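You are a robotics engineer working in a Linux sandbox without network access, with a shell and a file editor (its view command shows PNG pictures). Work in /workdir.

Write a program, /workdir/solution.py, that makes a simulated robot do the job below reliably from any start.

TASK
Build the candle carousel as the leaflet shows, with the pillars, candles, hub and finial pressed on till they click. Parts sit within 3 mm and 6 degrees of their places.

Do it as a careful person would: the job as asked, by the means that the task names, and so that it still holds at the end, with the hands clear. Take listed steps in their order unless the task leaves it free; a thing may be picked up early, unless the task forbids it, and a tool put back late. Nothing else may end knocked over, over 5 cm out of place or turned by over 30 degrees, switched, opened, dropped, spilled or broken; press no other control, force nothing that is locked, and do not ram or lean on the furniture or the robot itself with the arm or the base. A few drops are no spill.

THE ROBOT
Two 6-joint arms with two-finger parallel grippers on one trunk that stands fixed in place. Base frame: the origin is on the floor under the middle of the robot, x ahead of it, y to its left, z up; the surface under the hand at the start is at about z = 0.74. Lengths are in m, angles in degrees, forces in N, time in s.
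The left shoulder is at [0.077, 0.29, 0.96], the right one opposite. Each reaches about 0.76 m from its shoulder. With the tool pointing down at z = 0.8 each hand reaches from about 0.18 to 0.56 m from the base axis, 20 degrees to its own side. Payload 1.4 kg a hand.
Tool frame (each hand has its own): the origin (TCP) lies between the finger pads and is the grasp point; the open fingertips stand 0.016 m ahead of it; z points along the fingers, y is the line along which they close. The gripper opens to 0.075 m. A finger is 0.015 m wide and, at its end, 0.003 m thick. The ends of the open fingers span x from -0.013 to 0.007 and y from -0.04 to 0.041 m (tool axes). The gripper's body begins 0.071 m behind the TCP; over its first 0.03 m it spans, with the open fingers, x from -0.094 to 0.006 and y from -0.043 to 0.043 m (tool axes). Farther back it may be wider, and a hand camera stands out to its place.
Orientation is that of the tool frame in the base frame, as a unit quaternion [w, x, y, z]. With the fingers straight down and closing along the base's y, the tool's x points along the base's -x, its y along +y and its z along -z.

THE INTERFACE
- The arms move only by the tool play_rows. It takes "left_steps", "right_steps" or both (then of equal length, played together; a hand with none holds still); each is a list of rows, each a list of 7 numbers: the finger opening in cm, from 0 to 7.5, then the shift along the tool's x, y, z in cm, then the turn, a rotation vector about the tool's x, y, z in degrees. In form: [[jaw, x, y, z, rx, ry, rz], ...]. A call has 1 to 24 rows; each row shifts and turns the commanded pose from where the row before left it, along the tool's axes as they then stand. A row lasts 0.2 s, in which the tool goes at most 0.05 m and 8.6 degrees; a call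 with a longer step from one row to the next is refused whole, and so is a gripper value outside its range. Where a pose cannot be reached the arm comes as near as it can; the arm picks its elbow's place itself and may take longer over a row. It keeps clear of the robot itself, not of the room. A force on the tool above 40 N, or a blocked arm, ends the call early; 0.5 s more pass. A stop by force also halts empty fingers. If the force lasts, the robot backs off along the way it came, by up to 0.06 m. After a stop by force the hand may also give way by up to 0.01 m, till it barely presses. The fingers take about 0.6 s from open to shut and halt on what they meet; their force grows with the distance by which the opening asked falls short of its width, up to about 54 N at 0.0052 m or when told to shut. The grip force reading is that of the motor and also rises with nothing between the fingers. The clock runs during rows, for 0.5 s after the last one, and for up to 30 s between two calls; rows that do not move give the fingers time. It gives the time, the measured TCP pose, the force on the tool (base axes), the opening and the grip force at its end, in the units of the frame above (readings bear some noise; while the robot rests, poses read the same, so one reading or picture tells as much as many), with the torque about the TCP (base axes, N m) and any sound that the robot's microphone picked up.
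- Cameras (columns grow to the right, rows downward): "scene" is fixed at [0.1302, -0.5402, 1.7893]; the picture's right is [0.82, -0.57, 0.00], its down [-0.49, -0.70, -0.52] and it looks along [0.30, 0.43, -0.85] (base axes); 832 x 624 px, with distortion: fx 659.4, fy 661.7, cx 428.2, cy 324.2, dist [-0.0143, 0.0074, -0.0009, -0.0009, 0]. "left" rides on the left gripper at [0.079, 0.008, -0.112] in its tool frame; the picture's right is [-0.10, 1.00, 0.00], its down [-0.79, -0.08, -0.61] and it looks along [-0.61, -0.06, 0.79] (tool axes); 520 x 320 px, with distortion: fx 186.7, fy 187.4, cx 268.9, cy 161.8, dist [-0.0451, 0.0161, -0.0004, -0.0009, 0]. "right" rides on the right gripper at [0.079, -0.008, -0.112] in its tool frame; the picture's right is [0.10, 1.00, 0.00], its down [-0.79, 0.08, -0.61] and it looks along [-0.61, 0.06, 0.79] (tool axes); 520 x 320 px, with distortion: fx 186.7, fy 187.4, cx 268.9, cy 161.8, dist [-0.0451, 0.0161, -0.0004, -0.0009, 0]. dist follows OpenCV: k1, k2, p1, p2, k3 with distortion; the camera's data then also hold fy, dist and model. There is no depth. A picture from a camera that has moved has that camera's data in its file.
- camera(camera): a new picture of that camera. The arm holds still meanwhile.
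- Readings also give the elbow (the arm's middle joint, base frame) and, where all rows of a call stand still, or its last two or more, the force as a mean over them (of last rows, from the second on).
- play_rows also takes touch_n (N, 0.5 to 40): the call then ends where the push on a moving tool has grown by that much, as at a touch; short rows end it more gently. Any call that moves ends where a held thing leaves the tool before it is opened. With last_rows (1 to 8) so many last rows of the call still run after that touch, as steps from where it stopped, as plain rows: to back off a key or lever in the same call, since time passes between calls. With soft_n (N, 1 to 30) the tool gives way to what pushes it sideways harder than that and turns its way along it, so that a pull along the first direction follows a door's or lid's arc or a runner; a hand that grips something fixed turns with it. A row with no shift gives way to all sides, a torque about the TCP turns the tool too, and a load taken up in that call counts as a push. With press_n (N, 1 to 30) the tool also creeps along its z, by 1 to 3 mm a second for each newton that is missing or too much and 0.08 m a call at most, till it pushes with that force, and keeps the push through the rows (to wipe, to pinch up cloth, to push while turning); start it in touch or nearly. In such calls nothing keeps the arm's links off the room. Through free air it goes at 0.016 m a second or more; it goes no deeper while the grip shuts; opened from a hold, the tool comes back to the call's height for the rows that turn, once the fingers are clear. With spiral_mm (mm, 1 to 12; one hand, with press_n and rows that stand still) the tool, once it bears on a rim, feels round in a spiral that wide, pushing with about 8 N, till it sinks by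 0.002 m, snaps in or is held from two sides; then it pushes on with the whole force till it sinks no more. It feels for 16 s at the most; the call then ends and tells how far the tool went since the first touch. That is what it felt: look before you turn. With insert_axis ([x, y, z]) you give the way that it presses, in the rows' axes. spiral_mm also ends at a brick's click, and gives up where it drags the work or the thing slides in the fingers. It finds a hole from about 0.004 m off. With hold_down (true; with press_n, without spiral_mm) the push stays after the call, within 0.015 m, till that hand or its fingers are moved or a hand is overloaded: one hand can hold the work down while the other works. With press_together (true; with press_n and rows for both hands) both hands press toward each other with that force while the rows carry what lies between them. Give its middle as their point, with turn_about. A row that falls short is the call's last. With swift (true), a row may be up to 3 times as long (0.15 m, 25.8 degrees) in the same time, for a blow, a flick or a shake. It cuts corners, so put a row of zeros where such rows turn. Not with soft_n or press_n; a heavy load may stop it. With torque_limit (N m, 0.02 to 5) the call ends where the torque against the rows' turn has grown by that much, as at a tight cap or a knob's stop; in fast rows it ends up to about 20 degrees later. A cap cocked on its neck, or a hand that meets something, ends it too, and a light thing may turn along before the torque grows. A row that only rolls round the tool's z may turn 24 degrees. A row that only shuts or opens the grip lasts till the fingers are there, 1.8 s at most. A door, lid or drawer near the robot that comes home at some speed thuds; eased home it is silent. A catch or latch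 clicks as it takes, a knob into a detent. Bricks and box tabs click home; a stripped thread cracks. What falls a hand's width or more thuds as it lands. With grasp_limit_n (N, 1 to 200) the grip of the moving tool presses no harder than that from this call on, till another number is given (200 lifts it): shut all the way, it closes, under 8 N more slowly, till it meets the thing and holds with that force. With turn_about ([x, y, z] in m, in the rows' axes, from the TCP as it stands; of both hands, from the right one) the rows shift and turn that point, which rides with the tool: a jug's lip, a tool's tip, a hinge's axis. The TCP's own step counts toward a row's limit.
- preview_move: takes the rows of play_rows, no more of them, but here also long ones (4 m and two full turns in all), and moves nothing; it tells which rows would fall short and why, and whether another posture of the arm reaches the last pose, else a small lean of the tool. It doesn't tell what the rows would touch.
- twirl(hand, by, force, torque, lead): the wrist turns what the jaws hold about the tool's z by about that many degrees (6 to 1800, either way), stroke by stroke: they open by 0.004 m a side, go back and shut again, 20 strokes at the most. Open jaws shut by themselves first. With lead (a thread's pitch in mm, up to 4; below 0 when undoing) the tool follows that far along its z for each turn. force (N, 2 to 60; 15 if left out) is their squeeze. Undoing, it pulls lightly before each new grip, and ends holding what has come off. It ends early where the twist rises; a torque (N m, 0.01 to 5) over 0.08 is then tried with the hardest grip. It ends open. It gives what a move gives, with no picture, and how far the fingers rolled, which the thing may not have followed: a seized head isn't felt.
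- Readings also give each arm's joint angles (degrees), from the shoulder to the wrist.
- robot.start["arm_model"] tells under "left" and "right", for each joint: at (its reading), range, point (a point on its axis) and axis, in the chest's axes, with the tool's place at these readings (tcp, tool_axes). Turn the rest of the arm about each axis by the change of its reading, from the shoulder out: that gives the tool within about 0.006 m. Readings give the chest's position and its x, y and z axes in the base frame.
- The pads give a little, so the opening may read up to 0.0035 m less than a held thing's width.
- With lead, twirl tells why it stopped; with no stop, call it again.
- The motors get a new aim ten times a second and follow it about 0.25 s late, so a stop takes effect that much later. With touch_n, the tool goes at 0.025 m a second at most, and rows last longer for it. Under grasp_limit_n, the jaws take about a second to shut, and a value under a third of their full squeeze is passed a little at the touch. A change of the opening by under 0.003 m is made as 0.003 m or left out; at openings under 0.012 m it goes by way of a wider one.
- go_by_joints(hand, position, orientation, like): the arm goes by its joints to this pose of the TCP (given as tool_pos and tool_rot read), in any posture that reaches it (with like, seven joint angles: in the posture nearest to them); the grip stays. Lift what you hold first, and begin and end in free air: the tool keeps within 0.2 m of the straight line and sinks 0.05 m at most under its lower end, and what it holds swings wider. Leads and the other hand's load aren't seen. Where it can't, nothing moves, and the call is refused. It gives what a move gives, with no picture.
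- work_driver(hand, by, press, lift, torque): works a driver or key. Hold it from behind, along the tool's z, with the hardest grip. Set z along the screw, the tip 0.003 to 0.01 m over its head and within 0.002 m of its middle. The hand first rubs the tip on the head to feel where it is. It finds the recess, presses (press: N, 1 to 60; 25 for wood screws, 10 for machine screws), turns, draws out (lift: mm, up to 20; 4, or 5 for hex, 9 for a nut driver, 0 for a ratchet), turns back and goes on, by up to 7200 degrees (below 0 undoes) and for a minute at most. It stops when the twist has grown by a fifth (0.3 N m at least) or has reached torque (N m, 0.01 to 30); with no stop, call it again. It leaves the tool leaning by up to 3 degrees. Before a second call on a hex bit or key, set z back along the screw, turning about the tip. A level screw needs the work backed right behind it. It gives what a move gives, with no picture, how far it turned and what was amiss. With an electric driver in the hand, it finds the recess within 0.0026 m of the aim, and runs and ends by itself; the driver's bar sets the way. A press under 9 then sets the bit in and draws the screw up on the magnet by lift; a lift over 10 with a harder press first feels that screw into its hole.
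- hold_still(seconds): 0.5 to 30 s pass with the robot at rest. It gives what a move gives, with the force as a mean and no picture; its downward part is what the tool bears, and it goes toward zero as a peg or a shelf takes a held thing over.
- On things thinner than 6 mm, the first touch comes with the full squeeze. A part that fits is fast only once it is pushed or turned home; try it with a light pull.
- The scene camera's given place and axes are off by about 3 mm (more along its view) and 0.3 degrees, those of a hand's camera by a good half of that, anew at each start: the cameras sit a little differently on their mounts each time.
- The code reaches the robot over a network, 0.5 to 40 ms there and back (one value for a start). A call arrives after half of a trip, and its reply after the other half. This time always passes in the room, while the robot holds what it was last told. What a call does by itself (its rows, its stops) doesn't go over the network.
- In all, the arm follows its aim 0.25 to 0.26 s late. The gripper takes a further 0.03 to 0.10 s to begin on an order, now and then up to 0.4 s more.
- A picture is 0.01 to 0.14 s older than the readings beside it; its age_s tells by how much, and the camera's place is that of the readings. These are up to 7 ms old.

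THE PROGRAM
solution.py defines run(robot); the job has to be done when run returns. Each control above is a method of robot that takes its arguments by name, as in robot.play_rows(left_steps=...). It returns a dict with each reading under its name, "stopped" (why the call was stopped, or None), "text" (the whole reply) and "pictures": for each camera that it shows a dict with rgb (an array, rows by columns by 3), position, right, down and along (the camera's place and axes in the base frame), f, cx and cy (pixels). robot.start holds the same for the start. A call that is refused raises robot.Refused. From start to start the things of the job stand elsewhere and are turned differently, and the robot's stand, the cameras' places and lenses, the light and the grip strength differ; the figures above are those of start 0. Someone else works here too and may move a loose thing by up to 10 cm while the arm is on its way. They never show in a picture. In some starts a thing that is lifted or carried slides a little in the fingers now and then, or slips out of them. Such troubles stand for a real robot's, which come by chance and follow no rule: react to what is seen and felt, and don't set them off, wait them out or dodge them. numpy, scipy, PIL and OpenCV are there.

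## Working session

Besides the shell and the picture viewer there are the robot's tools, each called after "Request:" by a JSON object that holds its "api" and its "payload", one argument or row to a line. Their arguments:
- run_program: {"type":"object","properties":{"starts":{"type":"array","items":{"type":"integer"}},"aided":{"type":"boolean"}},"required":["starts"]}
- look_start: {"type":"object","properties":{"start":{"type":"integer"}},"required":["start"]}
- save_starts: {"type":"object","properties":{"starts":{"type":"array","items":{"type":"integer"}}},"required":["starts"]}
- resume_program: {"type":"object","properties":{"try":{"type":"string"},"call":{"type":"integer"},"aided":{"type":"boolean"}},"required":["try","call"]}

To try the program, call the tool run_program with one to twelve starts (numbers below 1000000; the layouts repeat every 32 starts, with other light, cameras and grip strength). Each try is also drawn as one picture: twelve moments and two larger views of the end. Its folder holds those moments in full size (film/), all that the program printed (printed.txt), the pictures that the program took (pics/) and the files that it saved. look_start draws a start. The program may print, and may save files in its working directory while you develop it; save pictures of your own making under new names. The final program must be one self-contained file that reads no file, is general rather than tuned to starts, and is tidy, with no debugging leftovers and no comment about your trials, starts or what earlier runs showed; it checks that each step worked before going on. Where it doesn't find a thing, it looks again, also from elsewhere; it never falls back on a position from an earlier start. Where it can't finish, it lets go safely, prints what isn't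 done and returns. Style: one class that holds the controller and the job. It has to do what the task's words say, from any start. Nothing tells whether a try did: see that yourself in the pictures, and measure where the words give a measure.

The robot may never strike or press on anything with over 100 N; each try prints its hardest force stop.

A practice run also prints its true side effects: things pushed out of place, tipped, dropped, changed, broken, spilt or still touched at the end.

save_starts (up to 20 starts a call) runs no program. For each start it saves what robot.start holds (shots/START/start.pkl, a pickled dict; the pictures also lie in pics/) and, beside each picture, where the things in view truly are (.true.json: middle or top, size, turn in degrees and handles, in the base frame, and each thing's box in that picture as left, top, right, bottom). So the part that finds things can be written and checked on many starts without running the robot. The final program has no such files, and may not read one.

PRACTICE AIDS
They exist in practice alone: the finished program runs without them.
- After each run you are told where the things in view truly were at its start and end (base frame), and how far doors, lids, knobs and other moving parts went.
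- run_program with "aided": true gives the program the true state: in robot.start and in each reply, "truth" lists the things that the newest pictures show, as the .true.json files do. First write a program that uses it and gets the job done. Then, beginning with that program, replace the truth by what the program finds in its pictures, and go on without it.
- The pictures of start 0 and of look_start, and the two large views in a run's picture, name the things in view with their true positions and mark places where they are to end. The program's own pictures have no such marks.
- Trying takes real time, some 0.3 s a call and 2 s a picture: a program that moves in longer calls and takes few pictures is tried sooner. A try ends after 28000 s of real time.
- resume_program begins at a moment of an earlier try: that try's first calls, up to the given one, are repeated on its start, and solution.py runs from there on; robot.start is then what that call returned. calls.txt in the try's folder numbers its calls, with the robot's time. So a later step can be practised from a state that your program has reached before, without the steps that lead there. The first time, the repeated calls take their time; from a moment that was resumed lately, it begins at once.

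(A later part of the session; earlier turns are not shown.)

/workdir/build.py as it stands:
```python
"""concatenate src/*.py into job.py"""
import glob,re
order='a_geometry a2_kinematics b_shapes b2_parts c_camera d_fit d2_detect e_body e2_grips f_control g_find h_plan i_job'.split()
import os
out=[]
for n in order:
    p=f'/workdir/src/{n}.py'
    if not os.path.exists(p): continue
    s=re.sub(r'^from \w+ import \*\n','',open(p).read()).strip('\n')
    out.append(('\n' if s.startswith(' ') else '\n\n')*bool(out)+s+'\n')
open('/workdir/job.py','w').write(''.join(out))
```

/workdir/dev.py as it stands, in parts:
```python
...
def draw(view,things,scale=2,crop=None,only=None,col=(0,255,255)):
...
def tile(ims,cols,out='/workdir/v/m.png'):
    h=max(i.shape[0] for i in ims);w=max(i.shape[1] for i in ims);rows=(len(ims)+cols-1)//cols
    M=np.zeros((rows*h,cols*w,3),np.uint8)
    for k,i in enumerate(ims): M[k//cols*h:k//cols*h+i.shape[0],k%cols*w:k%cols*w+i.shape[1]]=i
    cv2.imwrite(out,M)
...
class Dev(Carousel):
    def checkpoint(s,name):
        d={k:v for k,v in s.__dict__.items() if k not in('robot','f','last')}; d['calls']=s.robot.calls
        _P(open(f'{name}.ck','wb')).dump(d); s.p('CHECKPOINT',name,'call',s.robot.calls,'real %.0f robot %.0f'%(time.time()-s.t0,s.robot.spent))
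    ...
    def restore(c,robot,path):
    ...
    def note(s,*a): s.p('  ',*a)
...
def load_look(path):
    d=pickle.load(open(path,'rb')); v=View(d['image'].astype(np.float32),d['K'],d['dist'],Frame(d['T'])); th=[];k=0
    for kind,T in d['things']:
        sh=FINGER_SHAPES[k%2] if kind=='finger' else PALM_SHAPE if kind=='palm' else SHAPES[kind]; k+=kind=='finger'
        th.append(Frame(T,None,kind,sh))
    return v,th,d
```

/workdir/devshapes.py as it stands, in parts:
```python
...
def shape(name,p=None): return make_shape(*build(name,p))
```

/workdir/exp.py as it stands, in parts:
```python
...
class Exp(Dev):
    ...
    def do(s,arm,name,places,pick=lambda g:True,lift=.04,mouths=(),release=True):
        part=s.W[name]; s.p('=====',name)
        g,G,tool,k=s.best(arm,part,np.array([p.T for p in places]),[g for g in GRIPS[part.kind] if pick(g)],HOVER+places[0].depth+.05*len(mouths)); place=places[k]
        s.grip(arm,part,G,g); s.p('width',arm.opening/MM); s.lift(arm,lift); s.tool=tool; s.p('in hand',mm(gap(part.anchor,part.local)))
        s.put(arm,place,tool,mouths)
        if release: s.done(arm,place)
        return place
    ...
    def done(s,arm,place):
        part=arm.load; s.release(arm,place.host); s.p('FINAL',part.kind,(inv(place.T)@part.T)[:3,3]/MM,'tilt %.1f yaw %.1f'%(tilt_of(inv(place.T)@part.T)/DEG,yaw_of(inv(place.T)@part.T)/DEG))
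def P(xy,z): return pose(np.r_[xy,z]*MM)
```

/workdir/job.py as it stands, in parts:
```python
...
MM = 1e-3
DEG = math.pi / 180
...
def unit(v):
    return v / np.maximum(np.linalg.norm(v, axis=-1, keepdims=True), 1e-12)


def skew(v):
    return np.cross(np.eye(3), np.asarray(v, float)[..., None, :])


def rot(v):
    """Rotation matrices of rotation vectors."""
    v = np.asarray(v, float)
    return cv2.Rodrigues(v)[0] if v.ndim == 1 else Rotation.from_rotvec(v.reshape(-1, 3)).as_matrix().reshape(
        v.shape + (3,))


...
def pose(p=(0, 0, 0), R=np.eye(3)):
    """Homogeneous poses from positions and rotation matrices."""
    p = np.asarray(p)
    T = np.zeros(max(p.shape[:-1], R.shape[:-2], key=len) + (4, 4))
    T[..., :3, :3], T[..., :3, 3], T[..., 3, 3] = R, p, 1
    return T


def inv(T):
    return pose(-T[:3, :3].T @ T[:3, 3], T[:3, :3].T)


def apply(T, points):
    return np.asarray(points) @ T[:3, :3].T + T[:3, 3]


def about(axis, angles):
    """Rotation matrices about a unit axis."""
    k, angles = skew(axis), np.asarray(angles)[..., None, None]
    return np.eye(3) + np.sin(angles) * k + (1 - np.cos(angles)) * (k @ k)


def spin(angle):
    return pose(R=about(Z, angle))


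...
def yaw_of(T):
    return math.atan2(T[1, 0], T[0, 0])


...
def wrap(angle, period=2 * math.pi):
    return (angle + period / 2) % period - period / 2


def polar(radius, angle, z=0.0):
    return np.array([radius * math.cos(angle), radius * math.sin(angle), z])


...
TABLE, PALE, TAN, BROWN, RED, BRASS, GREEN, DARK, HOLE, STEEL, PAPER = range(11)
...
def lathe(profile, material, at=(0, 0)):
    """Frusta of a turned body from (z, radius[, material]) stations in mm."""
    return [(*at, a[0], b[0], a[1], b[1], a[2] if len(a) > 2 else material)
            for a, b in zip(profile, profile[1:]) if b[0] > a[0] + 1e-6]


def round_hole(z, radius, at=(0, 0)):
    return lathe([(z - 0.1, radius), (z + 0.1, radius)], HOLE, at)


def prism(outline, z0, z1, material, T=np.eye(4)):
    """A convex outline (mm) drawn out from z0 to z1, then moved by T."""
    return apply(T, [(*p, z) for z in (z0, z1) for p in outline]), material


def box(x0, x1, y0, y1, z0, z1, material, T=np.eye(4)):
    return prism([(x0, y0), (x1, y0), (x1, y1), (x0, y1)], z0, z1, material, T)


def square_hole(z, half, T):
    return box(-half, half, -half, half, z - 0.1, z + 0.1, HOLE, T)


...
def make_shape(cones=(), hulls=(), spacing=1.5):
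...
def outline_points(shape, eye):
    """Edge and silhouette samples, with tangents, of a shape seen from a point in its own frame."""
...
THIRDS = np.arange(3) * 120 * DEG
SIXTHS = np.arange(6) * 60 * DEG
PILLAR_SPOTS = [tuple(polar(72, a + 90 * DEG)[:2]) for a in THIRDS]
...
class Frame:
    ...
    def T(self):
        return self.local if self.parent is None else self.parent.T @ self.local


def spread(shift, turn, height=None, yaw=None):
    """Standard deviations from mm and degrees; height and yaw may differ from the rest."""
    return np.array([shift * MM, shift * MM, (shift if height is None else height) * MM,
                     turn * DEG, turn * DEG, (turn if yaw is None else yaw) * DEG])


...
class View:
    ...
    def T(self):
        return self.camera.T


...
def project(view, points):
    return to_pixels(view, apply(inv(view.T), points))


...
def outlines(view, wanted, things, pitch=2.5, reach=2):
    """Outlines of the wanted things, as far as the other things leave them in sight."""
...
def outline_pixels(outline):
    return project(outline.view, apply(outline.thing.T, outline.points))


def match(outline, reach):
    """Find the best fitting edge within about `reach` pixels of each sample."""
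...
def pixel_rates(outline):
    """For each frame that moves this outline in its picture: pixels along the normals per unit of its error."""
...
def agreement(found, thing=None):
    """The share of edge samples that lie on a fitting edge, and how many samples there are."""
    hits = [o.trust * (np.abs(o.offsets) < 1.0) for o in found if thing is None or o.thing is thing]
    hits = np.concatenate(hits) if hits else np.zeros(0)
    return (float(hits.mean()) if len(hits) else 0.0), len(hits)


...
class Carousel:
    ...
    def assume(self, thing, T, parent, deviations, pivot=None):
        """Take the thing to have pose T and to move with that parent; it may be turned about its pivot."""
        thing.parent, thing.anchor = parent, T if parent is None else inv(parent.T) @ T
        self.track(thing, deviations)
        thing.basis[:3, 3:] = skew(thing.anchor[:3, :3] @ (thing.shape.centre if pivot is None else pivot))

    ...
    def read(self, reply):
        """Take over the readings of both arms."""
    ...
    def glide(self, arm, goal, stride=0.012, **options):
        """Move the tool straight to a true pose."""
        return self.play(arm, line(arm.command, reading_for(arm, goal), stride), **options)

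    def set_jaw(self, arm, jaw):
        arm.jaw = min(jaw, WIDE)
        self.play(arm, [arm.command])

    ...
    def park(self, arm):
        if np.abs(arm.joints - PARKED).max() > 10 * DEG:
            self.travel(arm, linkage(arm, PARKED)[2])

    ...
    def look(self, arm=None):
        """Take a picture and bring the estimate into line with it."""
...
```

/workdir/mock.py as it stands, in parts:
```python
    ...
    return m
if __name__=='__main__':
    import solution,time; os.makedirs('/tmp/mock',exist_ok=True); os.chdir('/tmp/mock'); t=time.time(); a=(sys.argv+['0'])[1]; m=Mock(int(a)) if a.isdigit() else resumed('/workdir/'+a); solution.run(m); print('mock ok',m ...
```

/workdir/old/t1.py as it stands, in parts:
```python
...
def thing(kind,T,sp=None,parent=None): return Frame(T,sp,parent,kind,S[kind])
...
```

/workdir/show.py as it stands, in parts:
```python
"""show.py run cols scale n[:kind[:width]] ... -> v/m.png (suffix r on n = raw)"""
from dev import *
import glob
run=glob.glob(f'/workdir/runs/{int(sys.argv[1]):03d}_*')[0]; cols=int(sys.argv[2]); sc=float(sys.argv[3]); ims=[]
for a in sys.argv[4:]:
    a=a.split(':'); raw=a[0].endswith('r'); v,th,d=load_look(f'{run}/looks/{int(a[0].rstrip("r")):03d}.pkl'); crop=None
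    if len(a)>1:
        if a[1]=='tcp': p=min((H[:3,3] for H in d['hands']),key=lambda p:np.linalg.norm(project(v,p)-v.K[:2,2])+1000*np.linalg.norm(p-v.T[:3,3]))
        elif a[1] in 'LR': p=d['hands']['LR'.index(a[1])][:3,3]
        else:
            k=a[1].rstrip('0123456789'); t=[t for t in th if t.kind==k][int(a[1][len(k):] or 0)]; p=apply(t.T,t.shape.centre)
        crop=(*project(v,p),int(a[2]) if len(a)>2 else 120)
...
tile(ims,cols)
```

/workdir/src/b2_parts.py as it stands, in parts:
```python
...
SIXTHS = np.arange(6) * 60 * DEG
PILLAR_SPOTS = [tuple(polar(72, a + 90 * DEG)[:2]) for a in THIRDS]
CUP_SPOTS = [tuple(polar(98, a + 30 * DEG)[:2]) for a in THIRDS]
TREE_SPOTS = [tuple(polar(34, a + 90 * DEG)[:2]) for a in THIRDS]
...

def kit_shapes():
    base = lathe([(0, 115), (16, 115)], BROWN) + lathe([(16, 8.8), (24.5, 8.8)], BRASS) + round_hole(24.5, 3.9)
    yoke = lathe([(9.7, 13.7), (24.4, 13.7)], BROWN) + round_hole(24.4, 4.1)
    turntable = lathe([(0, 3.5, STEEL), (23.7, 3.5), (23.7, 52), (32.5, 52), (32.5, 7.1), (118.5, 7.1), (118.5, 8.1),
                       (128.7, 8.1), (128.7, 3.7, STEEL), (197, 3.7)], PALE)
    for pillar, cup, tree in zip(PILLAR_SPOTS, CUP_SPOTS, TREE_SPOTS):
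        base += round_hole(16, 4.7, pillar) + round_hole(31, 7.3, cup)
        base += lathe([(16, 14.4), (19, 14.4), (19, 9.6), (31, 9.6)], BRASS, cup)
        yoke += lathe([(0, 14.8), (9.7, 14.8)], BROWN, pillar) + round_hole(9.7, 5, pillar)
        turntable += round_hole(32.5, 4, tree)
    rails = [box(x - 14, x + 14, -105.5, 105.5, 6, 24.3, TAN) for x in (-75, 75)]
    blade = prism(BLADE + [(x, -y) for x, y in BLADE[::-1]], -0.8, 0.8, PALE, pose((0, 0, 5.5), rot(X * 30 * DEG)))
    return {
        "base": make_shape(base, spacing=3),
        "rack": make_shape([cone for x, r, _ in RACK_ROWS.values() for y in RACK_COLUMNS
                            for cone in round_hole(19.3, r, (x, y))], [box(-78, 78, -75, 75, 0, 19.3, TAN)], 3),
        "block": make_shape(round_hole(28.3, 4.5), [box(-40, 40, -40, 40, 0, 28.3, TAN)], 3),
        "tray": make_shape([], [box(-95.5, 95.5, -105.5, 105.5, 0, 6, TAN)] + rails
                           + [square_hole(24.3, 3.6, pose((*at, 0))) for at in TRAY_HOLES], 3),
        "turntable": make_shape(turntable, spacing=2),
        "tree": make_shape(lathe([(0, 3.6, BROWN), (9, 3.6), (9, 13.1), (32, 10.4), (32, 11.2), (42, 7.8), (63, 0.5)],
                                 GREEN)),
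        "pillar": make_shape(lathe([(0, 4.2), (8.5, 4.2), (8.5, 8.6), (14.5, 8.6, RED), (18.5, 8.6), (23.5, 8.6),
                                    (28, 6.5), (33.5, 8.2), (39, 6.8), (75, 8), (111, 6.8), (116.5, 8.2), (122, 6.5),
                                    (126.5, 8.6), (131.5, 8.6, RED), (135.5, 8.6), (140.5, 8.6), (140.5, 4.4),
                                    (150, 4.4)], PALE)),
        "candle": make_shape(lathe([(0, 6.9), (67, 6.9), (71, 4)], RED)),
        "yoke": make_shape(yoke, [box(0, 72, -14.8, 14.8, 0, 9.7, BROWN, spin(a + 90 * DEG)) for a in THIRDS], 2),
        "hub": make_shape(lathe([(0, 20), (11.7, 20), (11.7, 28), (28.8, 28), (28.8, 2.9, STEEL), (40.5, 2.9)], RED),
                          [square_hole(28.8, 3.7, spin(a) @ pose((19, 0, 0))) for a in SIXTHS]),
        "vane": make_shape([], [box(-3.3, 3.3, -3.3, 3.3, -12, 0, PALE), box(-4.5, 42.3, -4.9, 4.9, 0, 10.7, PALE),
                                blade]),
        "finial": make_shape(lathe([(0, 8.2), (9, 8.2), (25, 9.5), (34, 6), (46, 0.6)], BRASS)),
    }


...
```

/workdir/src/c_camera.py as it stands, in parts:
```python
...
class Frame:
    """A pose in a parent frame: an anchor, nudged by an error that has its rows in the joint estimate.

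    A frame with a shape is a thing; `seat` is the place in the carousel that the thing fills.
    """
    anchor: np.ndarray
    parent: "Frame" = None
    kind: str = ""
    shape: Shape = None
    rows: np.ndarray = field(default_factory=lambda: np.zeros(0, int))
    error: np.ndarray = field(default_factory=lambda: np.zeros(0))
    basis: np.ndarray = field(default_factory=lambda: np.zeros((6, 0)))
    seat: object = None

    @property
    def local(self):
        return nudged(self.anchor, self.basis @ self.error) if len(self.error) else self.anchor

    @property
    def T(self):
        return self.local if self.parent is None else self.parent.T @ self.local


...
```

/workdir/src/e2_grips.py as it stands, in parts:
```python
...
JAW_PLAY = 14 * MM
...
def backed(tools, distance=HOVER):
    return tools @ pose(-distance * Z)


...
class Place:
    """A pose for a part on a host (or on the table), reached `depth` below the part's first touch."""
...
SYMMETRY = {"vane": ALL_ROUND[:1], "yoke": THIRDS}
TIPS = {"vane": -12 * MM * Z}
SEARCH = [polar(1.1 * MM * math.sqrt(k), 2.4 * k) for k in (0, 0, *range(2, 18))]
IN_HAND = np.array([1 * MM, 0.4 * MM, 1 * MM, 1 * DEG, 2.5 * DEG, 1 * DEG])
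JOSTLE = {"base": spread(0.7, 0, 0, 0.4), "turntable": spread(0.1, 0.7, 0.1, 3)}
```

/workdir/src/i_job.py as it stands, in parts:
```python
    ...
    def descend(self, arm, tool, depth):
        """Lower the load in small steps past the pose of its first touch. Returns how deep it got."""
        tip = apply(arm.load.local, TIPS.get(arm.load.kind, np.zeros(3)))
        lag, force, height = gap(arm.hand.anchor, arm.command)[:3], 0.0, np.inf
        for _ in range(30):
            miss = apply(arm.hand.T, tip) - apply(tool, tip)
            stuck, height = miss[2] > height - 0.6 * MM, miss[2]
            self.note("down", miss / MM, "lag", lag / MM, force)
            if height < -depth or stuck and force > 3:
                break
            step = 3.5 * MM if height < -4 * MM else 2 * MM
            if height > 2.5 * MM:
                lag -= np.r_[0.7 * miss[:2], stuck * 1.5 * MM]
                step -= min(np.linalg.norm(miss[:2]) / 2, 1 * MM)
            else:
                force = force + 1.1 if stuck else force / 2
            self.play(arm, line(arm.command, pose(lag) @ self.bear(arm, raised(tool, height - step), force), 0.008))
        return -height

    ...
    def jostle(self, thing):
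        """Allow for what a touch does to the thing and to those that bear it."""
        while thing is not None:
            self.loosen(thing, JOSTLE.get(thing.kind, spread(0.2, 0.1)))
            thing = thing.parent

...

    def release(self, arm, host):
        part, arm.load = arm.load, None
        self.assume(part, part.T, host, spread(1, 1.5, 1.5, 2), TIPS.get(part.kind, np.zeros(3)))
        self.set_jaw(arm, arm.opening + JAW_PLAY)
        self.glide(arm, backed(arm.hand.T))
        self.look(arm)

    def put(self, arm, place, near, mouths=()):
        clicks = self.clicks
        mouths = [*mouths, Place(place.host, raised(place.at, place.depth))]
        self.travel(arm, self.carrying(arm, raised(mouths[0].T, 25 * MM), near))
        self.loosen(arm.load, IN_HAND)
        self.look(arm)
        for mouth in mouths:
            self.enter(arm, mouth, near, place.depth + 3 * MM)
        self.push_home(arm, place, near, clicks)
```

View /workdir/v/m.png

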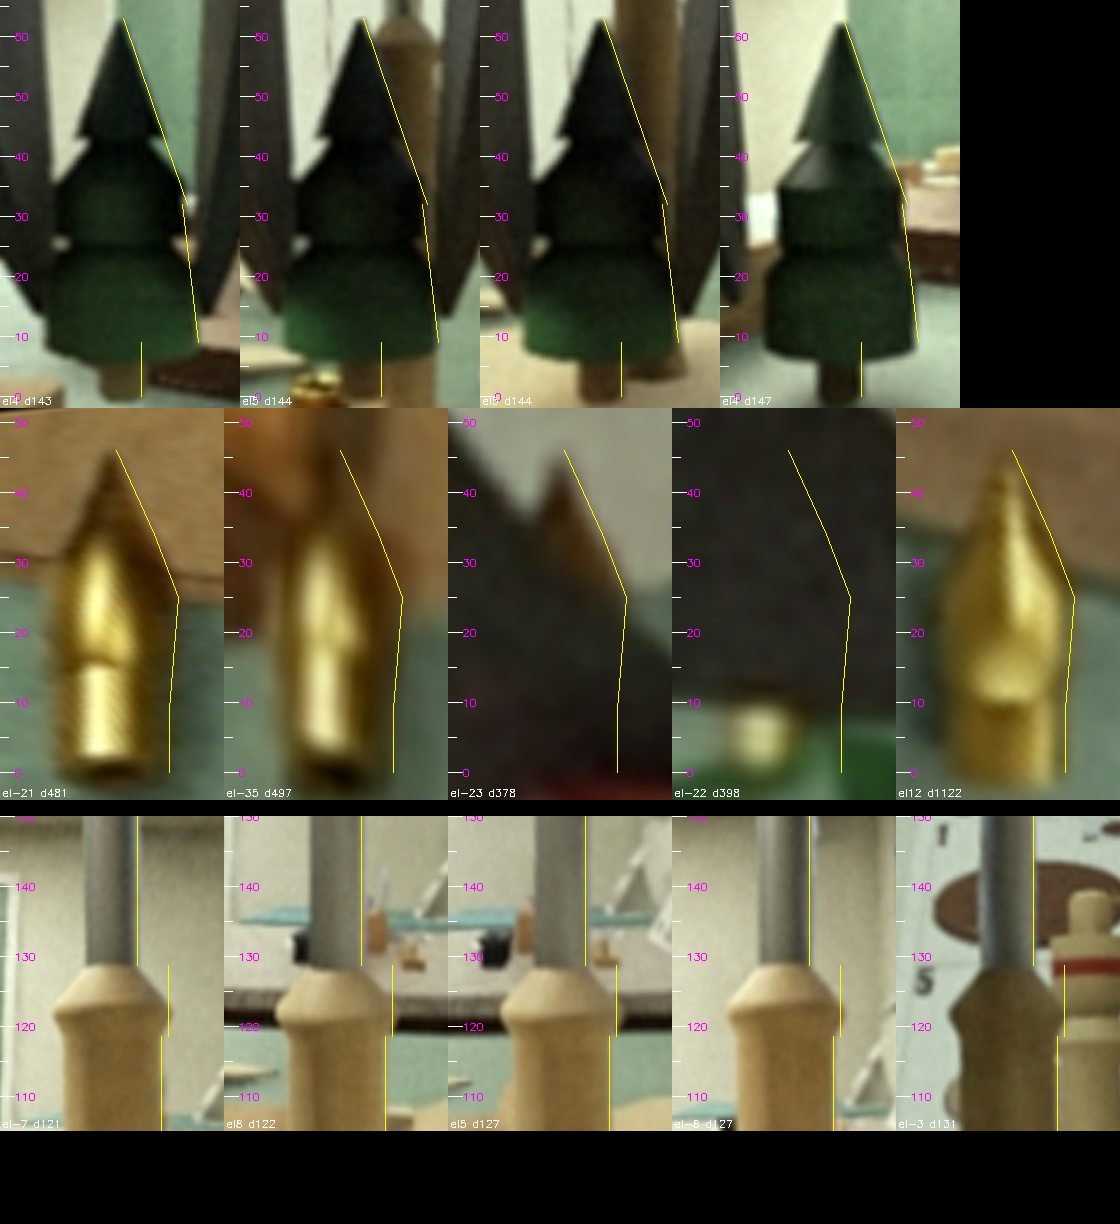

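```bash
cd /workdir && cat > shapefit.py <<'EOF'
"""shapefit.py kind runs... : fit the numbers of a shape template to logged looks"""
from dev import *
import glob,re
TEMPL={
'tree':"make_shape(lathe([(0,<pr=3.5>,BROWN),(<z1=8>,<pr>),(<z1>,<r1=12.8>),(<z2=19>,<r1>),(<z3=26>,<r2=8.5>),(<z3>,<r3=10.3>),(<z4=35>,<r3>),(<z5=43>,<r4=5.3>),(<z5>,<r5=7>),(<z6=63>,.3)],GREEN))",
'turntable':"make_shape(lathe([(0,<pr=3.5>,STEEL),(<z0=23.7>,<pr>),(<z0>,<R=52>),(32.5,<R>),(32.5,<r1=7.1>),(<z1=118>,<r1>),(<z2=121.5>,<r2=8.6>),(<z3=128.5>,<r3=4.3>),(<z3>,<r4=3.7>,STEEL),(<z4=197>,<r4>)],PALE)+[c for a in THIRDS for c in round_hole(32.5,<hr=4>,tuple(polar(<tr=34>,a+90*DEG)[:2]))],spacing=2)",
'yoke':"make_shape(lathe([(<t=9.7>,<br=13.7>),(<bz=24.4>,<br>)],BROWN)+round_hole(<bz>,<hr=4.1>)+[c for p in PILLAR_SPOTS for c in lathe([(0,<w=14.8>),(<t>,<w>)],BROWN,p)+round_hole(<t>,<h2=5>,p)],[box(0,72,-<w2=14.8>,<w2>,0,<t>,BROWN,spin(a+90*DEG)) for a in THIRDS],2)",
'hub':"make_shape(lathe([(0,<r0=20>),(<z0=11.7>,<r0>),(<z0>,<r1=28>),(<z1=28.8>,<r1>),(<z1>,<r2=2.9>,STEEL),(<z2=40.5>,<r2>)],RED),[square_hole(<z1>,<h=3.7>,spin(a)@pose((<hr=19>,0,0))) for a in SIXTHS])",
'candle':"make_shape(lathe([(0,<r=6.9>),(<z1=67>,<r>),(<z2=71>,<r2=4>)],RED))",
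'finial':"make_shape(lathe([(0,<r0=7.8>),(<z0=12>,<r0>),(<z1=17>,<r1=9.3>),(23,<r2=9.3>),(31,<r3=6.5>),(<z3=46>,.4)],BRASS))",
'vane':"make_shape([],[box(-<p=3.3>,<p>,-<p>,<p>,-<pl=12>,0,PALE),box(-<x0=4.5>,<x1=42.3>,-<w=4.9>,<w>,0,<h=10.7>,PALE),prism([(x,s*y) for s in (1,-1) for x,y in [(<a=40.6>,<b=7.4>),(<c=61.3>,<d=17.4>),(<e=103>,<f=22.3>),(<g=108.6>,<i=16.9>)][::s]],-<t=0.8>,<t>,PALE,pose((0,0,<bz=5.5>),rot(X*<ro=30>*DEG)))])",
'base':"make_shape(lathe([(0,<R=115>),(<H=16>,<R>)],BROWN)+lathe([(<H>,<br=8.8>),(<bz=24.5>,<br>)],BRASS)+round_hole(<bz>,<bh=3.9>)+[c for a in THIRDS for cup in [tuple(polar(<cr=98>,a+30*DEG)[:2])] for c in round_hole(<H>,<ph=4.7>,tuple(polar(<pr=72>,a+90*DEG)[:2]))+round_hole(<cz=31>,<ch=7.3>,cup)+lathe([(<H>,<c1=14.4>),(<z1=19>,<c1>),(<z1>,<c2=9.6>),(<cz>,<c2>)],BRASS,cup)],spacing=3)",
'pillar':"make_shape(lathe([(0,<p0=4.2>),(8.5,<p0>),(8.5,<R=8.6>),(<a=14.5>,<R>,RED),(<b=18.5>,<R>),(<c=23.5>,<R>),(28,<n=6.5>),(33.5,<m=8.2>),(39,<k=6.8>),(75,<mid=8>),(111,<k>),(116.5,<m>),(122,<n>),(<d=126.5>,<R>),(<e=131.5>,<R>,RED),(<f=135.5>,<R>),(<g=140.5>,<R>),(<g>,<p1=4.4>),(<h=150>,<p1>)],PALE))",
}
def run(kind,runs,most=60,far=.33):
    t=TEMPL[kind]; p0={k:float(v) for k,v in re.findall(r'<(\w+)=([\d.]+)>',t)}; names=list(p0); p0=np.array(list(p0.values()))+1e-3
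    make=lambda p:eval(re.sub(r'<(\w+)(=[\d.]+)?>',lambda m:'(%r)'%float(p[names.index(m[1])]),t),globals())
    items=[]
    for r in runs:
        for f in sorted(glob.glob(f'/workdir/runs/{int(r):03d}_*/looks/*.pkl')):
            v,th,d=load_look(f)
            if v.image.shape[0]>400: continue
            for x in th:
                if x.kind==kind and np.linalg.norm(apply(x.T,x.shape.centre)-v.T[:3,3])<far:
                    o=outlines(v,[x],th)
                    if o and len(o[0].points)>45:
                        match(o[0],1.5); a=agreement(o)[0]
                        if a>.3: items.append((f,th.index(x),a*len(o[0].points),unit(apply(inv(x.T),v.T[:3,3])-x.shape.centre)))
    chosen=[]   # good and diverse
    while items and len(chosen)<most:
        k=max(range(len(items)),key=lambda i:items[i][2]**.5*min([np.linalg.norm(items[i][3]-c[3])+.02 for c in chosen]+[1])); chosen.append(items.pop(k))
    data=[]
    for f,i,_,_ in chosen:
        v,th,d=load_look(f); x=th[i]; x.error=np.zeros(6); x.rows=np.arange(6); x.basis=np.eye(6); x.basis[:3,3:]=skew(x.anchor[:3,:3]@x.shape.centre); data.append((v,th,x))
    p=p0.copy(); P=np.diag(1/spread(.8,1.5)**2)
    for it,reach in enumerate((3,2,2,1.5,1.5,1.5,1.5)):
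        sh=make(p); shs=[make(p+1e-4*e) for e in np.eye(len(p))]; A=np.eye(len(p))/1.5**2; b=(p0-p)/1.5**2; back=[]; ag=[]
        for v,th,x in data:
            for y in th:
                if y.kind==kind: y.shape=sh
            o=outlines(v,[x],th,reach=reach)
            if not o: continue
            o=o[0]; match(o,reach); ag.append(agreement([o])[0]); J=pixel_rates(o)[x]; eye=apply(inv(x.T),v.T[:3,3]); u0=outline_pixels(o); n=len(outline_points(sh,eye)[0]); cols=[]
            for s2 in shs:
                q=outline_points(s2,eye)[0]; cols.append(((project(v,apply(x.T,q[o.index]))-u0)*o.normals).sum(1)/1e-4 if len(q)==n else np.zeros(len(u0)))
            S=np.array(cols).T; S[np.abs(S)>20]=0; w=o.trust/(1+(o.offsets/max(.6,.4*reach))**2)**2
            Hi=np.linalg.inv(J.T@(J*w[:,None])+P); g=J.T@(w*o.offsets)-P@x.error; C=J.T@(S*w[:,None])
            A+=S.T@(S*w[:,None])-C.T@Hi@C; b+=S.T@(w*o.offsets)-C.T@Hi@g; back.append((x,Hi,g,C))
        dp=np.linalg.solve(A,b)*(it>0); p+=dp
        for x,Hi,g,C in back: x.error+=Hi@(g-C@dp)
        if it in(1,6): print(kind,len(data),'agreement %.2f'%np.mean(ag))
    print(' '.join('%s=%.2f(%+.1f±%.2f)'%z for z in zip(names,p,p-p0,np.sqrt(np.diag(np.linalg.inv(A))))))
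    tile([draw(v,th,3,(*project(v,apply(x.T,x.shape.centre)),110),only=[x]) for v,th,x in data[:8]],4,f'/workdir/v/fit_{kind}.png')
if __name__=='__main__':
    for k in sys.argv[1].split(','): run(k,sys.argv[2:],40)
EOF
time python3 shapefit.py tree,turntable,yoke,hub,candle,base,pillar 16 23 27 29 31
```

```text
tree 34 agreement 0.69
tree 34 agreement 0.73
pr=3.53(+0.0±0.17) z1=8.60(+0.6±0.14) r1=12.85(+0.1±0.03) z2=19.66(+0.7±0.15) z3=26.48(+0.5±0.14) r2=8.51(+0.0±0.31) r3=10.80(+0.5±0.03) z4=35.53(+0.5±0.14) z5=42.57(-0.4±0.15) r4=4.61(-0.7±0.22) r5=7.78(+0.8±0.05) z6=64.13(+1.1±0.93)
turntable 40 agreement 0.78
turntable 40 agreement 0.81
pr=3.43(-0.1±1.46) z0=23.84(+0.1±0.05) R=52.14(+0.1±0.05) r1=6.88(-0.2±0.02) z1=118.53(+0.5±0.33) z2=122.45(+0.9±0.12) r2=8.63(+0.0±0.12) z3=128.60(+0.1±0.11) r3=3.64(-0.7±0.16) r4=3.69(-0.0±0.03) z4=197.09(+0.1±0.32) hr=3.82(-0.2±0.05) tr=34.08(+0.1±0.07)
yoke 31 agreement 0.69
yoke 31 agreement 0.72
t=9.87(+0.2±0.04) br=13.56(-0.1±0.05) bz=24.27(-0.1±0.07) hr=4.86(+0.8±0.25) w=14.37(-0.4±0.05) h2=5.28(+0.3±0.09) w2=15.19(+0.4±0.04)
hub 40 agreement 0.72
hub 40 agreement 0.72
r0=19.76(-0.2±0.08) z0=11.83(+0.1±0.09) r1=27.76(-0.2±0.05) z1=29.22(+0.4±0.06) r2=2.93(+0.0±0.04) z2=40.69(+0.2±0.10) h=4.08(+0.4±0.04) hr=18.86(-0.1±0.07)
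candle 40 agreement 0.75
candle 40 agreement 0.76
r=6.88(-0.0±0.02) z1=67.04(+0.0±0.17) z2=71.53(+0.5±0.17) r2=3.52(-0.5±0.09)
base 40 agreement 0.77
base 40 agreement 0.83
R=115.14(+0.1±0.09) H=15.64(-0.4±0.06) br=8.57(-0.2±0.29) bz=24.42(-0.1±0.65) bh=3.64(-0.3±0.62) cr=98.27(+0.3±0.08) ph=4.93(+0.2±0.08) pr=73.40(+1.4±0.13) cz=29.45(-1.5±0.08) ch=6.54(-0.8±0.07) c1=14.39(-0.0±0.05) z1=18.33(-0.7±0.08) c2=9.67(+0.1±0.05)
pillar 40 agreement 0.77
pillar 40 agreement 0.80
p0=4.20(+0.0±1.50) R=8.93(+0.3±0.03) a=15.03(+0.5±0.11) b=18.81(+0.3±0.10) c=24.19(+0.7±0.32) n=6.50(-0.0±0.07) m=8.63(+0.4±0.06) k=6.95(+0.1±0.04) mid=8.19(+0.2±0.04) d=126.28(-0.2±0.23) e=131.02(-0.5±0.08) f=134.85(-0.6±0.08) g=139.90(-0.6±0.11) p1=4.67(+0.3±0.06) h=149.49(-0.5±0.14)
real	0m41.657s
user	0m39.548s
sys	0m2.207s
```

```bash
cd /workdir && python3 - <<'EOF'
from dev import *
tile([cv2.imread(f'v/fit_{n}.png')[:330] for n in ('yoke','hub','base')],1)
EOF
```

```text
(no output)
```

View /workdir/v/m.png

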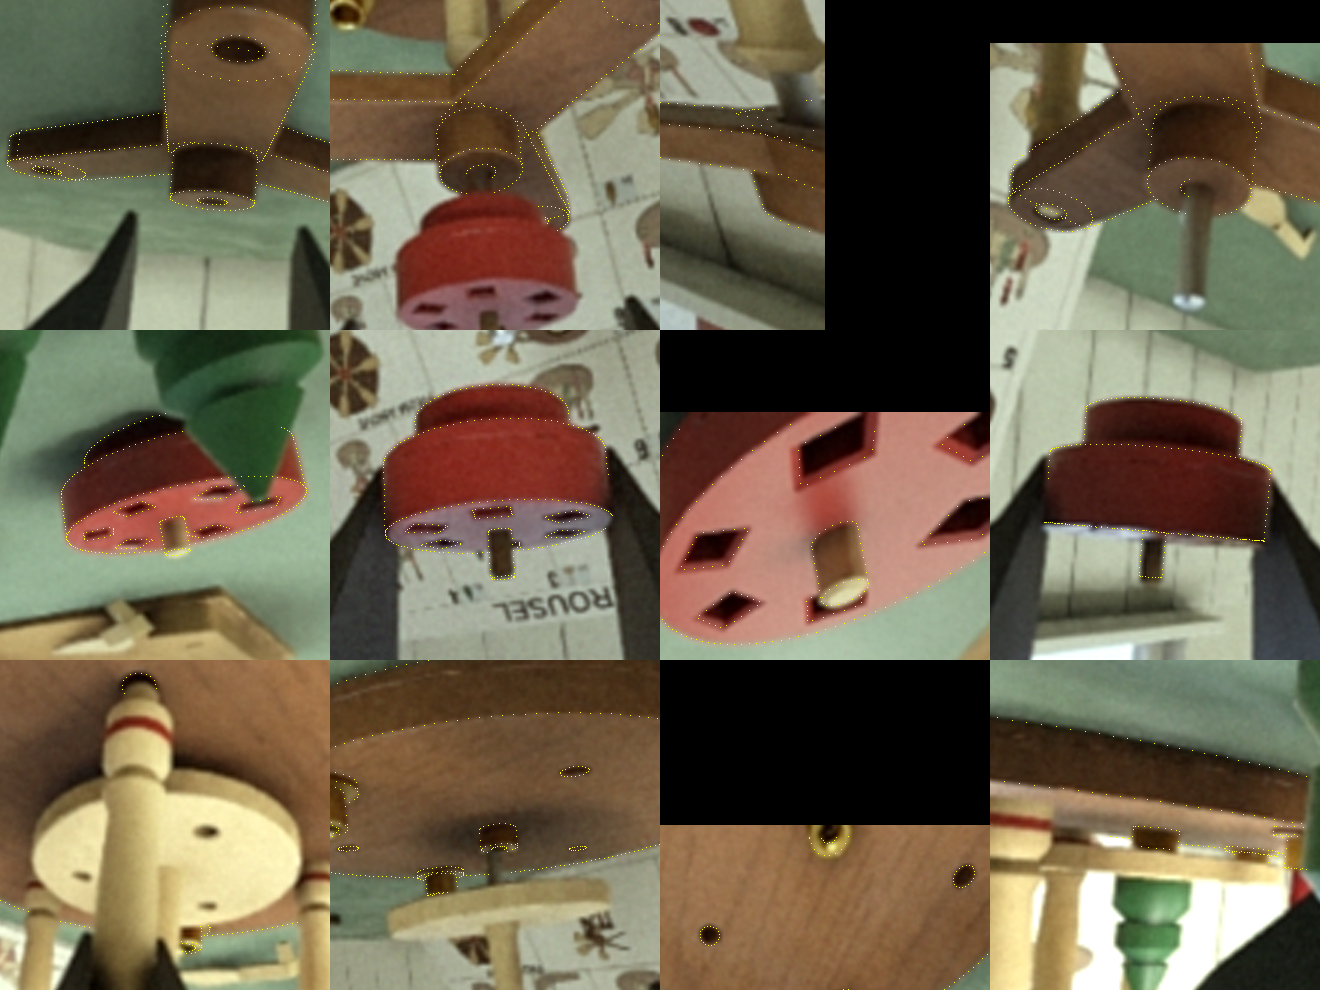

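```bash
cd /workdir && python3 - <<'EOF'
import json,glob,collections
S=collections.defaultdict(collections.Counter)
for f in glob.glob('shots/*/pics/*scene.true.json'):
    for t in json.load(open(f))['things']: S[t['name']][tuple(t['size'])]+=1
for k,v in S.items(): print(k,v.most_common(4))
s=open('src/b2_parts.py').read()
s=s.replace('polar(72, a','polar(73.2, a').replace('polar(98, a','polar(98.2, a')
a=s.index('def kit_shapes'); b=s.index('    rails =')
s=s[:a]+'''def kit_shapes():
    base = lathe([(0, 115.1), (15.7, 115.1)], BROWN) + lathe([(15.7, 8.6), (24.4, 8.6)], BRASS) + round_hole(24.4, 3.7)
    yoke = lathe([(9.8, 13.6), (24.3, 13.6)], BROWN) + round_hole(24.3, 4.9)
    turntable = lathe([(0, 3.5, STEEL), (23.8, 3.5), (23.8, 52.1), (32.5, 52.1), (32.5, 6.9), (118.5, 6.9), (122.4, 8.6),
                       (128.6, 3.7, STEEL), (197, 3.7)], PALE)
    for pillar, cup, tree in zip(PILLAR_SPOTS, CUP_SPOTS, TREE_SPOTS):
        base += round_hole(15.7, 4.9, pillar) + round_hole(29.5, 6.7, cup)
        base += lathe([(15.7, 14.4), (18.4, 14.4), (18.4, 9.7), (29.5, 9.7)], BRASS, cup)
        yoke += lathe([(0, 15), (9.8, 15)], BROWN, pillar) + round_hole(9.8, 5.3, pillar)
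        turntable += round_hole(32.5, 3.9, tree)
'''+s[b:]
a=s.index('        "tree": make_shape'); b=s.index('        "vane": make_shape')
s=s[:a]+'''        "tree": make_shape(lathe([(0, 3.5, BROWN), (8.6, 3.5), (8.6, 12.9), (19.7, 12.9), (26.5, 8.5), (26.5, 10.8),
                                  (35.5, 10.8), (42.6, 4.6), (42.6, 7.8), (63.5, 0.3)], GREEN)),
        "pillar": make_shape(lathe([(0, 4.4), (8.5, 4.4), (8.5, 8.9), (15, 8.9, RED), (18.8, 8.9), (24, 8.9), (28, 6.5),
                                    (33.5, 8.6), (39, 7), (75, 8.2), (111, 7), (116.5, 8.6), (122, 6.5), (126.3, 8.9),
                                    (131, 8.9, RED), (134.9, 8.9), (140, 8.9), (140, 4.6), (149.5, 4.6)], PALE)),
        "candle": make_shape(lathe([(0, 6.9), (67, 6.9), (71.5, 3.5)], RED)),
        "yoke": make_shape(yoke, [box(0, 73.2, -15, 15, 0, 9.8, BROWN, spin(a + 90 * DEG)) for a in THIRDS], 2),
        "hub": make_shape(lathe([(0, 19.8), (11.8, 19.8), (11.8, 27.8), (29.2, 27.8), (29.2, 2.9, TAN), (40.7, 2.9)], RED),
                          [square_hole(29.2, 4.1, spin(a) @ pose((18.9, 0, 0))) for a in SIXTHS]),
'''+s[b:]
s=s.replace('lathe([(0, 8.2), (9, 8.2), (25, 9.5), (34, 6), (46, 0.6)], BRASS)','lathe([(0, 7.8), (12, 7.8), (17, 9.3), (23, 9.3), (31, 6.5), (46, 0.4)], BRASS)')
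open('src/b2_parts.py','w').write(s)
s=open('shapefit.py').read()
s=s.replace("for p in PILLAR_SPOTS for c in lathe([(0,<w=14.8>)","for a in THIRDS for p in [tuple(polar(<pr=73.2>,a+90*DEG)[:2])] for c in lathe([(0,<w=14.8>)").replace("box(0,72,","box(0,<pr>,")
open('shapefit.py','w').write(s)
EOF
python3 build.py; python3 shapefit.py yoke 16 23 27 29 31
```

```text
carousel base [((0.23, 0.23, 0.032), 32)]
turntable [((0.104, 0.104, 0.197), 32)]
fir tree [((0.026, 0.026, 0.063), 96)]
three-armed yoke [((0.154, 0.137, 0.025), 32)]
vane [((0.113, 0.039, 0.031), 192)]
pillar [((0.017, 0.017, 0.15), 64)]
candle [((0.014, 0.014, 0.074), 64)]
yoke 31 agreement 0.65
yoke 31 agreement 0.72
t=9.83(+0.1±0.04) br=13.58(-0.1±0.05) bz=24.24(-0.2±0.07) hr=4.83(+0.7±0.25) pr=72.39(-0.8±0.12) w=14.19(-0.6±0.06) h2=5.46(+0.5±0.10) w2=15.19(+0.4±0.04)
```

```bash
cd /workdir && python3 - <<'EOF'
s=open('shapefit.py').read()
s=s.replace("[box(0,<pr>,-<w2=14.8>,<w2>,0,<t>,BROWN,spin(a+90*DEG))","[prism([(0,-<w2=15.8>),(<pr>,-<w3=13.8>),(<pr>,<w3>),(0,<w2>)],0,<t>,BROWN,spin(a+90*DEG))").replace("<w=14.8>","<w=13.8>")
open('shapefit.py','w').write(s)
EOF
python3 shapefit.py yoke 16 23 27 29 31
```

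```text
yoke 31 agreement 0.73
yoke 31 agreement 0.79
t=9.60(-0.1±0.04) br=13.66(-0.0±0.05) bz=23.95(-0.4±0.07) hr=4.65(+0.5±0.24) pr=72.94(-0.3±0.11) w=13.94(+0.1±0.05) h2=5.84(+0.8±0.09) w2=17.02(+1.2±0.06) w3=14.04(+0.2±0.05)
```

```bash
cd /workdir && python3 - <<'EOF'
s=open('src/b2_parts.py').read()
s=s.replace('lathe([(9.8, 13.6), (24.3, 13.6)], BROWN) + round_hole(24.3, 4.9)','lathe([(9.7, 13.7), (24.1, 13.7)], BROWN) + round_hole(24.1, 4.7)')
s=s.replace('lathe([(0, 15), (9.8, 15)], BROWN, pillar) + round_hole(9.8, 5.3, pillar)','lathe([(0, 14), (9.7, 14)], BROWN, pillar) + round_hole(9.7, 5.7, pillar)')
s=s.replace('[box(0, 73.2, -15, 15, 0, 9.8, BROWN, spin(a + 90 * DEG)) for a in THIRDS], 2)','[prism([(17, 0), (14, 73.2), (-14, 73.2), (-17, 0)], 0, 9.7, BROWN, spin(a))\n                                  for a in THIRDS], 2)')
open('src/b2_parts.py','w').write(s)
s=open('src/e2_grips.py').read()
s=s[:s.index('JOSTLE =')]+'''FIRM = spread(0.2, 0.15, 0.1, 0.3)
PLAY = {"base": spread(0.7, 0, 0, 0.4), "turntable": spread(0.2, 1.5, 0.1, 3), "tree": spread(0.3, 1.5, 0.1, 1),
        "yoke": spread(0.5, 0.3, 0.3, 0.4), "vane": spread(0.3, 1.5, 0.2, 2), "candle": spread(0.2, 0.5, 0.1, 1),
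        "finial": spread(0.2, 1, 0.1, 1)}
'''
open('src/e2_grips.py','w').write(s)
s=open('src/c_camera.py').read()
s=s.replace('    seat: object = None\n','    seat: object = None\n    play: np.ndarray = None\n')
open('src/c_camera.py','w').write(s)
s=open('src/i_job.py').read()
s=s.replace('JOSTLE.get(thing.kind, spread(0.2, 0.1))','PLAY.get(thing.kind, FIRM) if thing.play is None else thing.play')
a=s.index('    def release('); b=s.index('    def put(')
s=s[:a]+'''    def pin(self, part, place):
        """Take a part to stand on the axis of its seat; its height stays to be measured."""
        seen = inv(place.T) @ part.T
        turn = yaw_of(seen)
        if part.kind in SYMMETRY:
            turn -= wrap(turn, 2 * math.pi / len(SYMMETRY[part.kind]))
        play = PLAY.get(part.kind, FIRM) if part.play is None else part.play
        self.assume(part, place.T @ pose(seen[2, 3] * Z, about(Z, turn)), place.host,
                    np.maximum(play, spread(0, 0, 1.5, 2)), TIPS.get(part.kind, np.zeros(3)))

    def release(self, arm, place):
        part, arm.load = arm.load, None
        self.pin(part, place)
        self.set_jaw(arm, arm.opening + JAW_PLAY)
        self.glide(arm, backed(arm.hand.T))
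        self.look(arm)

'''+s[b:]
s=s.replace('''            self.note("down", miss / MM, "lag", lag / MM, force)
''','''            trace.append("%.1f,%.1f,%.1f/%.0f" % (*(miss / MM), force))
''').replace('''        for _ in range(30):
            miss = apply(arm.hand.T, tip)''','''        trace = []
        for _ in range(30):
            miss = apply(arm.hand.T, tip)''').replace('''        return -height''','''        self.note("down", len(trace), *[t for t in trace if float(t.split(",")[2].split("/")[0]) < 3.5])
        return -height''')
open('src/i_job.py','w').write(s)
s=open('exp.py').read()
s=s.replace('s.release(arm,place.host)','s.release(arm,place)')
open('exp.py','w').write(s)
EOF
python3 build.py
cat > solution.py <<'EOF'
import sys; sys.path.insert(0,'/workdir')
from exp import *
def run(robot):
    s=Exp.restore(robot,'/workdir/runs/027_start0/yoke.ck')
    R,L=s.R,s.L; W=s.W; base=W['base']; tt=W['turntable']; s.verbose=False; s.clicks=0; SEARCH[:]=SEARCH[:6]
    tt.play=spread(.2,.1,.1,3); s.pin(tt,Place(base,P((0,0),5.5))); s.pin(W['yoke'],Place(base,P((0,0),148)))
    for k in range(3): s.pin(W['pillar%d'%k],min((Place(base,P(p,7.5)) for p in PILLAR_SPOTS),key=lambda p:np.linalg.norm((p.T-W['pillar%d'%k].T)[:3,3])))
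    s.park(R); s.look()
    s.do(L,'hub',[Place(tt,P((0,0),186),.012,True)])
    s.checkpoint('hub')
    holes=[Place(W['hub'],spin(a)@P((18.9,0),29.2),.012) for a in SIXTHS]
    for name in ('vane4','vanel3'):
        holes.remove(s.do(L,name,holes,lambda g:g.cost<3))
        s.checkpoint(name)
EOF
python3 mock.py runs/027_start0/yoke.ck
```

```text
mock ok 66 100.00000000000004 7.581742763519287
```

Request:
{"api": "resume_program", "payload": {
  "try": "027_start0",
  "call": 193,
  "aided": true
}}

```text
start 0: the program ran to its end; ended at 364 s after 93 calls; force stops 0; side effects: none; picture: runs/032_start0/film.png
truly, at the start (base frame, m): carousel base middle [0.504, 0.101, 0.756], turned -93.0 degrees; turntable middle [0.311, -0.35, 0.83], turned -70.0 degrees; fir tree middle [0.485, -0.121, 0.771], turned -172.0 degrees; fir tree middle [0.272, 0.006, 0.771], turned 43.0 degrees; fir tree middle [0.299, -0.045, 0.771], turned -175.0 degrees; three-armed yoke middle [0.622, -0.37, 0.752], turned -167.0 degrees; vane middle [0.405, 0.566, 0.747], turned 64.0 degrees; vane middle [0.381, 0.321, 0.752], turned 61.0 degrees; vane middle [0.593, 0.293, 0.747], turned 10.0 degrees; vane middle [0.642, 0.541, 0.747], turned -177.0 degrees; vane middle [0.54, 0.39, 0.767], turned 0.0 degrees; vane middle [0.705, 0.375, 0.747], turned -95.0 degrees; pillar middle [0.428, -0.088, 0.825], turned -92.0 degrees; candle middle [0.373, -0.086, 0.783], turned -92.0 degrees; pillar middle [0.426, -0.14, 0.825], turned -92.0 degrees; candle middle [0.371, -0.138, 0.783], turned -92.0 degrees
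truly, at the end (base frame, m): carousel base middle [0.505, 0.101, 0.756], turned -92.0 degrees; turntable middle [0.504, 0.101, 0.844], turned 56.0 degrees; fir tree middle [0.474, 0.086, 0.801], turned 124.0 degrees; fir tree middle [0.272, 0.006, 0.771], turned 43.0 degrees; fir tree middle [0.299, -0.045, 0.771], turned -175.0 degrees; three-armed yoke middle [0.524, 0.1, 0.901], turned -92.0 degrees; vane middle [0.405, 0.566, 0.747], turned 64.0 degrees; vane middle [0.38, 0.321, 0.752], turned 61.0 degrees; vane middle [0.593, 0.293, 0.747], turned 10.0 degrees; vane middle [0.437, 0.123, 0.961], turned 162.0 degrees; vane middle [0.572, 0.079, 0.962], turned -18.0 degrees; vane middle [0.705, 0.375, 0.747], turned -94.0 degrees; pillar middle [0.578, 0.098, 0.823], turned -44.0 degrees; candle middle [0.407, 0.105, 0.797], turned -78.0 degrees; pillar middle [0.471, 0.166, 0.823], turned -62.0 degrees; candle middle [0.369, -0.139, 0.783], turned -92.0 degrees
```

```bash
cd /workdir && cat runs/032_start0/log.txt | cut -c1-260
```

```text
[258] LOOK 57 scene moved [ 0.   0.1  0.4 -0.   0.   0. ] 1.55s 
[258] ===== hub
[258] best 10 12 5 cost 0.3 0.0 0.0 point [ 0.  0. 20.] toolz [ 0.6  0.  -0.8] goal 0
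[264] LOOK 58 left moved [ 0.1 -0.2 -0.5 -0.   0.3  0. ] 0.96s 
[266] LOOK 59 left moved [-0.2 -0.2 -0.   0.   0.   0.1] 0.88s hub 0.42/184
[268] width 54.699999999999996
[270] LOOK 60 left moved [-1.  -0.8 -0.5 -0.   0.  -0.2] 0.90s tree 0.53/17 hub 0.43/154
[270] in hand [-0.2  0.2 -0.2  0.2 -0.3 -0.2]
[274] LOOK 61 left moved [-0.5 -0.4  0.2 -0.   0.2 -0.3] 1.12s hub 0.92/153
[276] LOOK 62 left moved [ 0.7  0.9  0.1  0.  -0.1  0.1] 0.75s hub 0.86/160
[286]    down 13 0.2,0.4,0.9/0 -0.0,-0.0,-2.3/0 0.2,-0.1,-5.4/0 0.6,0.1,-9.6/0 1.1,-0.5,-9.7/0 1.1,0.3,-9.7/1 0.8,-0.1,-10.1/2 0.6,-0.3,-10.6/3
[286]    home [ 0.6 -0.3  1.4] [-0.2 -0.3 -0. ]
[288]    push 8 [-0.4 -0.1  1.4] -1
[292]    push 12 [-0.9 -1.1  1.5] -1
[297]    push 16 [0.3 0.7 1.5] -1
[302]  play l 23 {'pressing': True} at [499.4 103.  955. ] w 54.7 heard: snap
[302]    push 20 [-1.5  0.4  0.1] 0
[305] LOOK 63 left moved [ 0.2  0.2 -0.4  0.  -0.1  0.2] 0.94s 
[305] FINAL hub [-0.  -0.   0.7] tilt 0.0 yaw -134.4
[305] CHECKPOINT hub call 227 real 38 robot 35
[305] ===== vane4
[305] best 17 54 4 cost 0.7 0.2 0.3 point [22.   0.   5.4] toolz [ 0.6  0.  -0.8] goal 4
[309] LOOK 64 left moved [ 0.4 -0.4 -0.3 -0.2  0.1  0. ] 1.07s 
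[311] LOOK 65 left moved [-1.2 -0.8 -1.4 -0.2  0.3  0.1] 0.78s vane 0.37/50
[313] width 9.0
[315] LOOK 66 left moved [ 1.1  0.4  0.5  0.2 -0.1  0. ] 0.75s vane 0.70/50
[315] in hand [ 1.1  0.3  0.5 -0.3 -0.1  0.3]
[318] LOOK 67 left moved [ 0.3 -0.4  0.2  0.1  0.1 -0. ] 0.65s vane 0.80/52
[320] LOOK 68 left moved [-0.  -0.8  0.4 -0.1  0.  -0. ] 0.62s vane 0.73/54
[330]    down 13 0.6,0.6,2.1/0 0.3,0.3,-0.6/0 -0.2,0.1,-4.0/0 0.5,0.8,-6.5/0 0.3,1.0,-10.6/0 1.4,0.6,-12.6/0 1.7,0.6,-12.8/0 1.9,0.2,-12.9/1 1.4,0.3,-13.4/2 0.8,0.2,-13.4/3
[330]    home [ 0.7  0.4 -1.4] [-0.4 -0.5 -0.1]
[333] LOOK 69 left moved [ 0.2  0.6 -0.   0.1 -0.2  0.1] 0.77s 
[333] FINAL vane [ 0.4  0.  -0.2] tilt 2.1 yaw 0.3
[333] CHECKPOINT vane4 call 255 real 58 robot 52
[333] ===== vanel3
[333] best 1 43 1 cost 2.7 1.7 0.3 point [8.  0.  5.4] toolz [-0.5  0.  -0.9] goal 1
[338] LOOK 70 left moved [ 1.4 -0.4  2.6 -0.  -0.3  0. ] 0.75s 
[340] LOOK 71 left moved [ 0.5 -0.9  0.6 -0.1 -0.  -0. ] 0.55s 
[341] width 8.8
[343] LOOK 72 left moved [-0.1  0.2 -0.4  0.1  0.  -0. ] 0.85s vane 0.79/132
[343] in hand [-0.4  0.3 -0.6 -0.1 -0.2  0.2]
[348] LOOK 73 left moved [-0.2 -0.2  0.1  0.1  0.   0.1] 0.79s vane 0.83/118
[349] LOOK 74 left moved [-0.2 -0.7  0.2 -0.  -0.1 -0.2] 0.67s vane 0.79/117
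[361]    down 16 -0.0,0.3,1.7/0 0.5,-0.0,-0.3/0 -0.1,0.1,-2.4/0 -0.8,0.4,-6.4/0 -0.6,0.6,-11.2/0 1.1,0.5,-11.4/0 0.1,1.0,-12.0/1 0.5,0.5,-11.8/2 -0.9,-0.1,-12.7/3 0.9,0.2,-12.0/2 -0.5,0.4,-12.4/3 0.4,1.6,-12.3/4
[361]    home [ 0.4  1.6 -0.3] [-0.1 -0.2  0. ]
[364] LOOK 75 left moved [ 0.3  0.5 -0.2  0.1  0.   0.2] 0.88s vane 0.41/54
[364] FINAL vane [ 0.5 -0.1  0.8] tilt 2.0 yaw 0.2
[364] CHECKPOINT vanel3 call 286 real 79 robot 70
```

```bash
cd /workdir && python3 show.py 32 2 1.25 65 68 71 74 69 75
```

```text
(no output)
```

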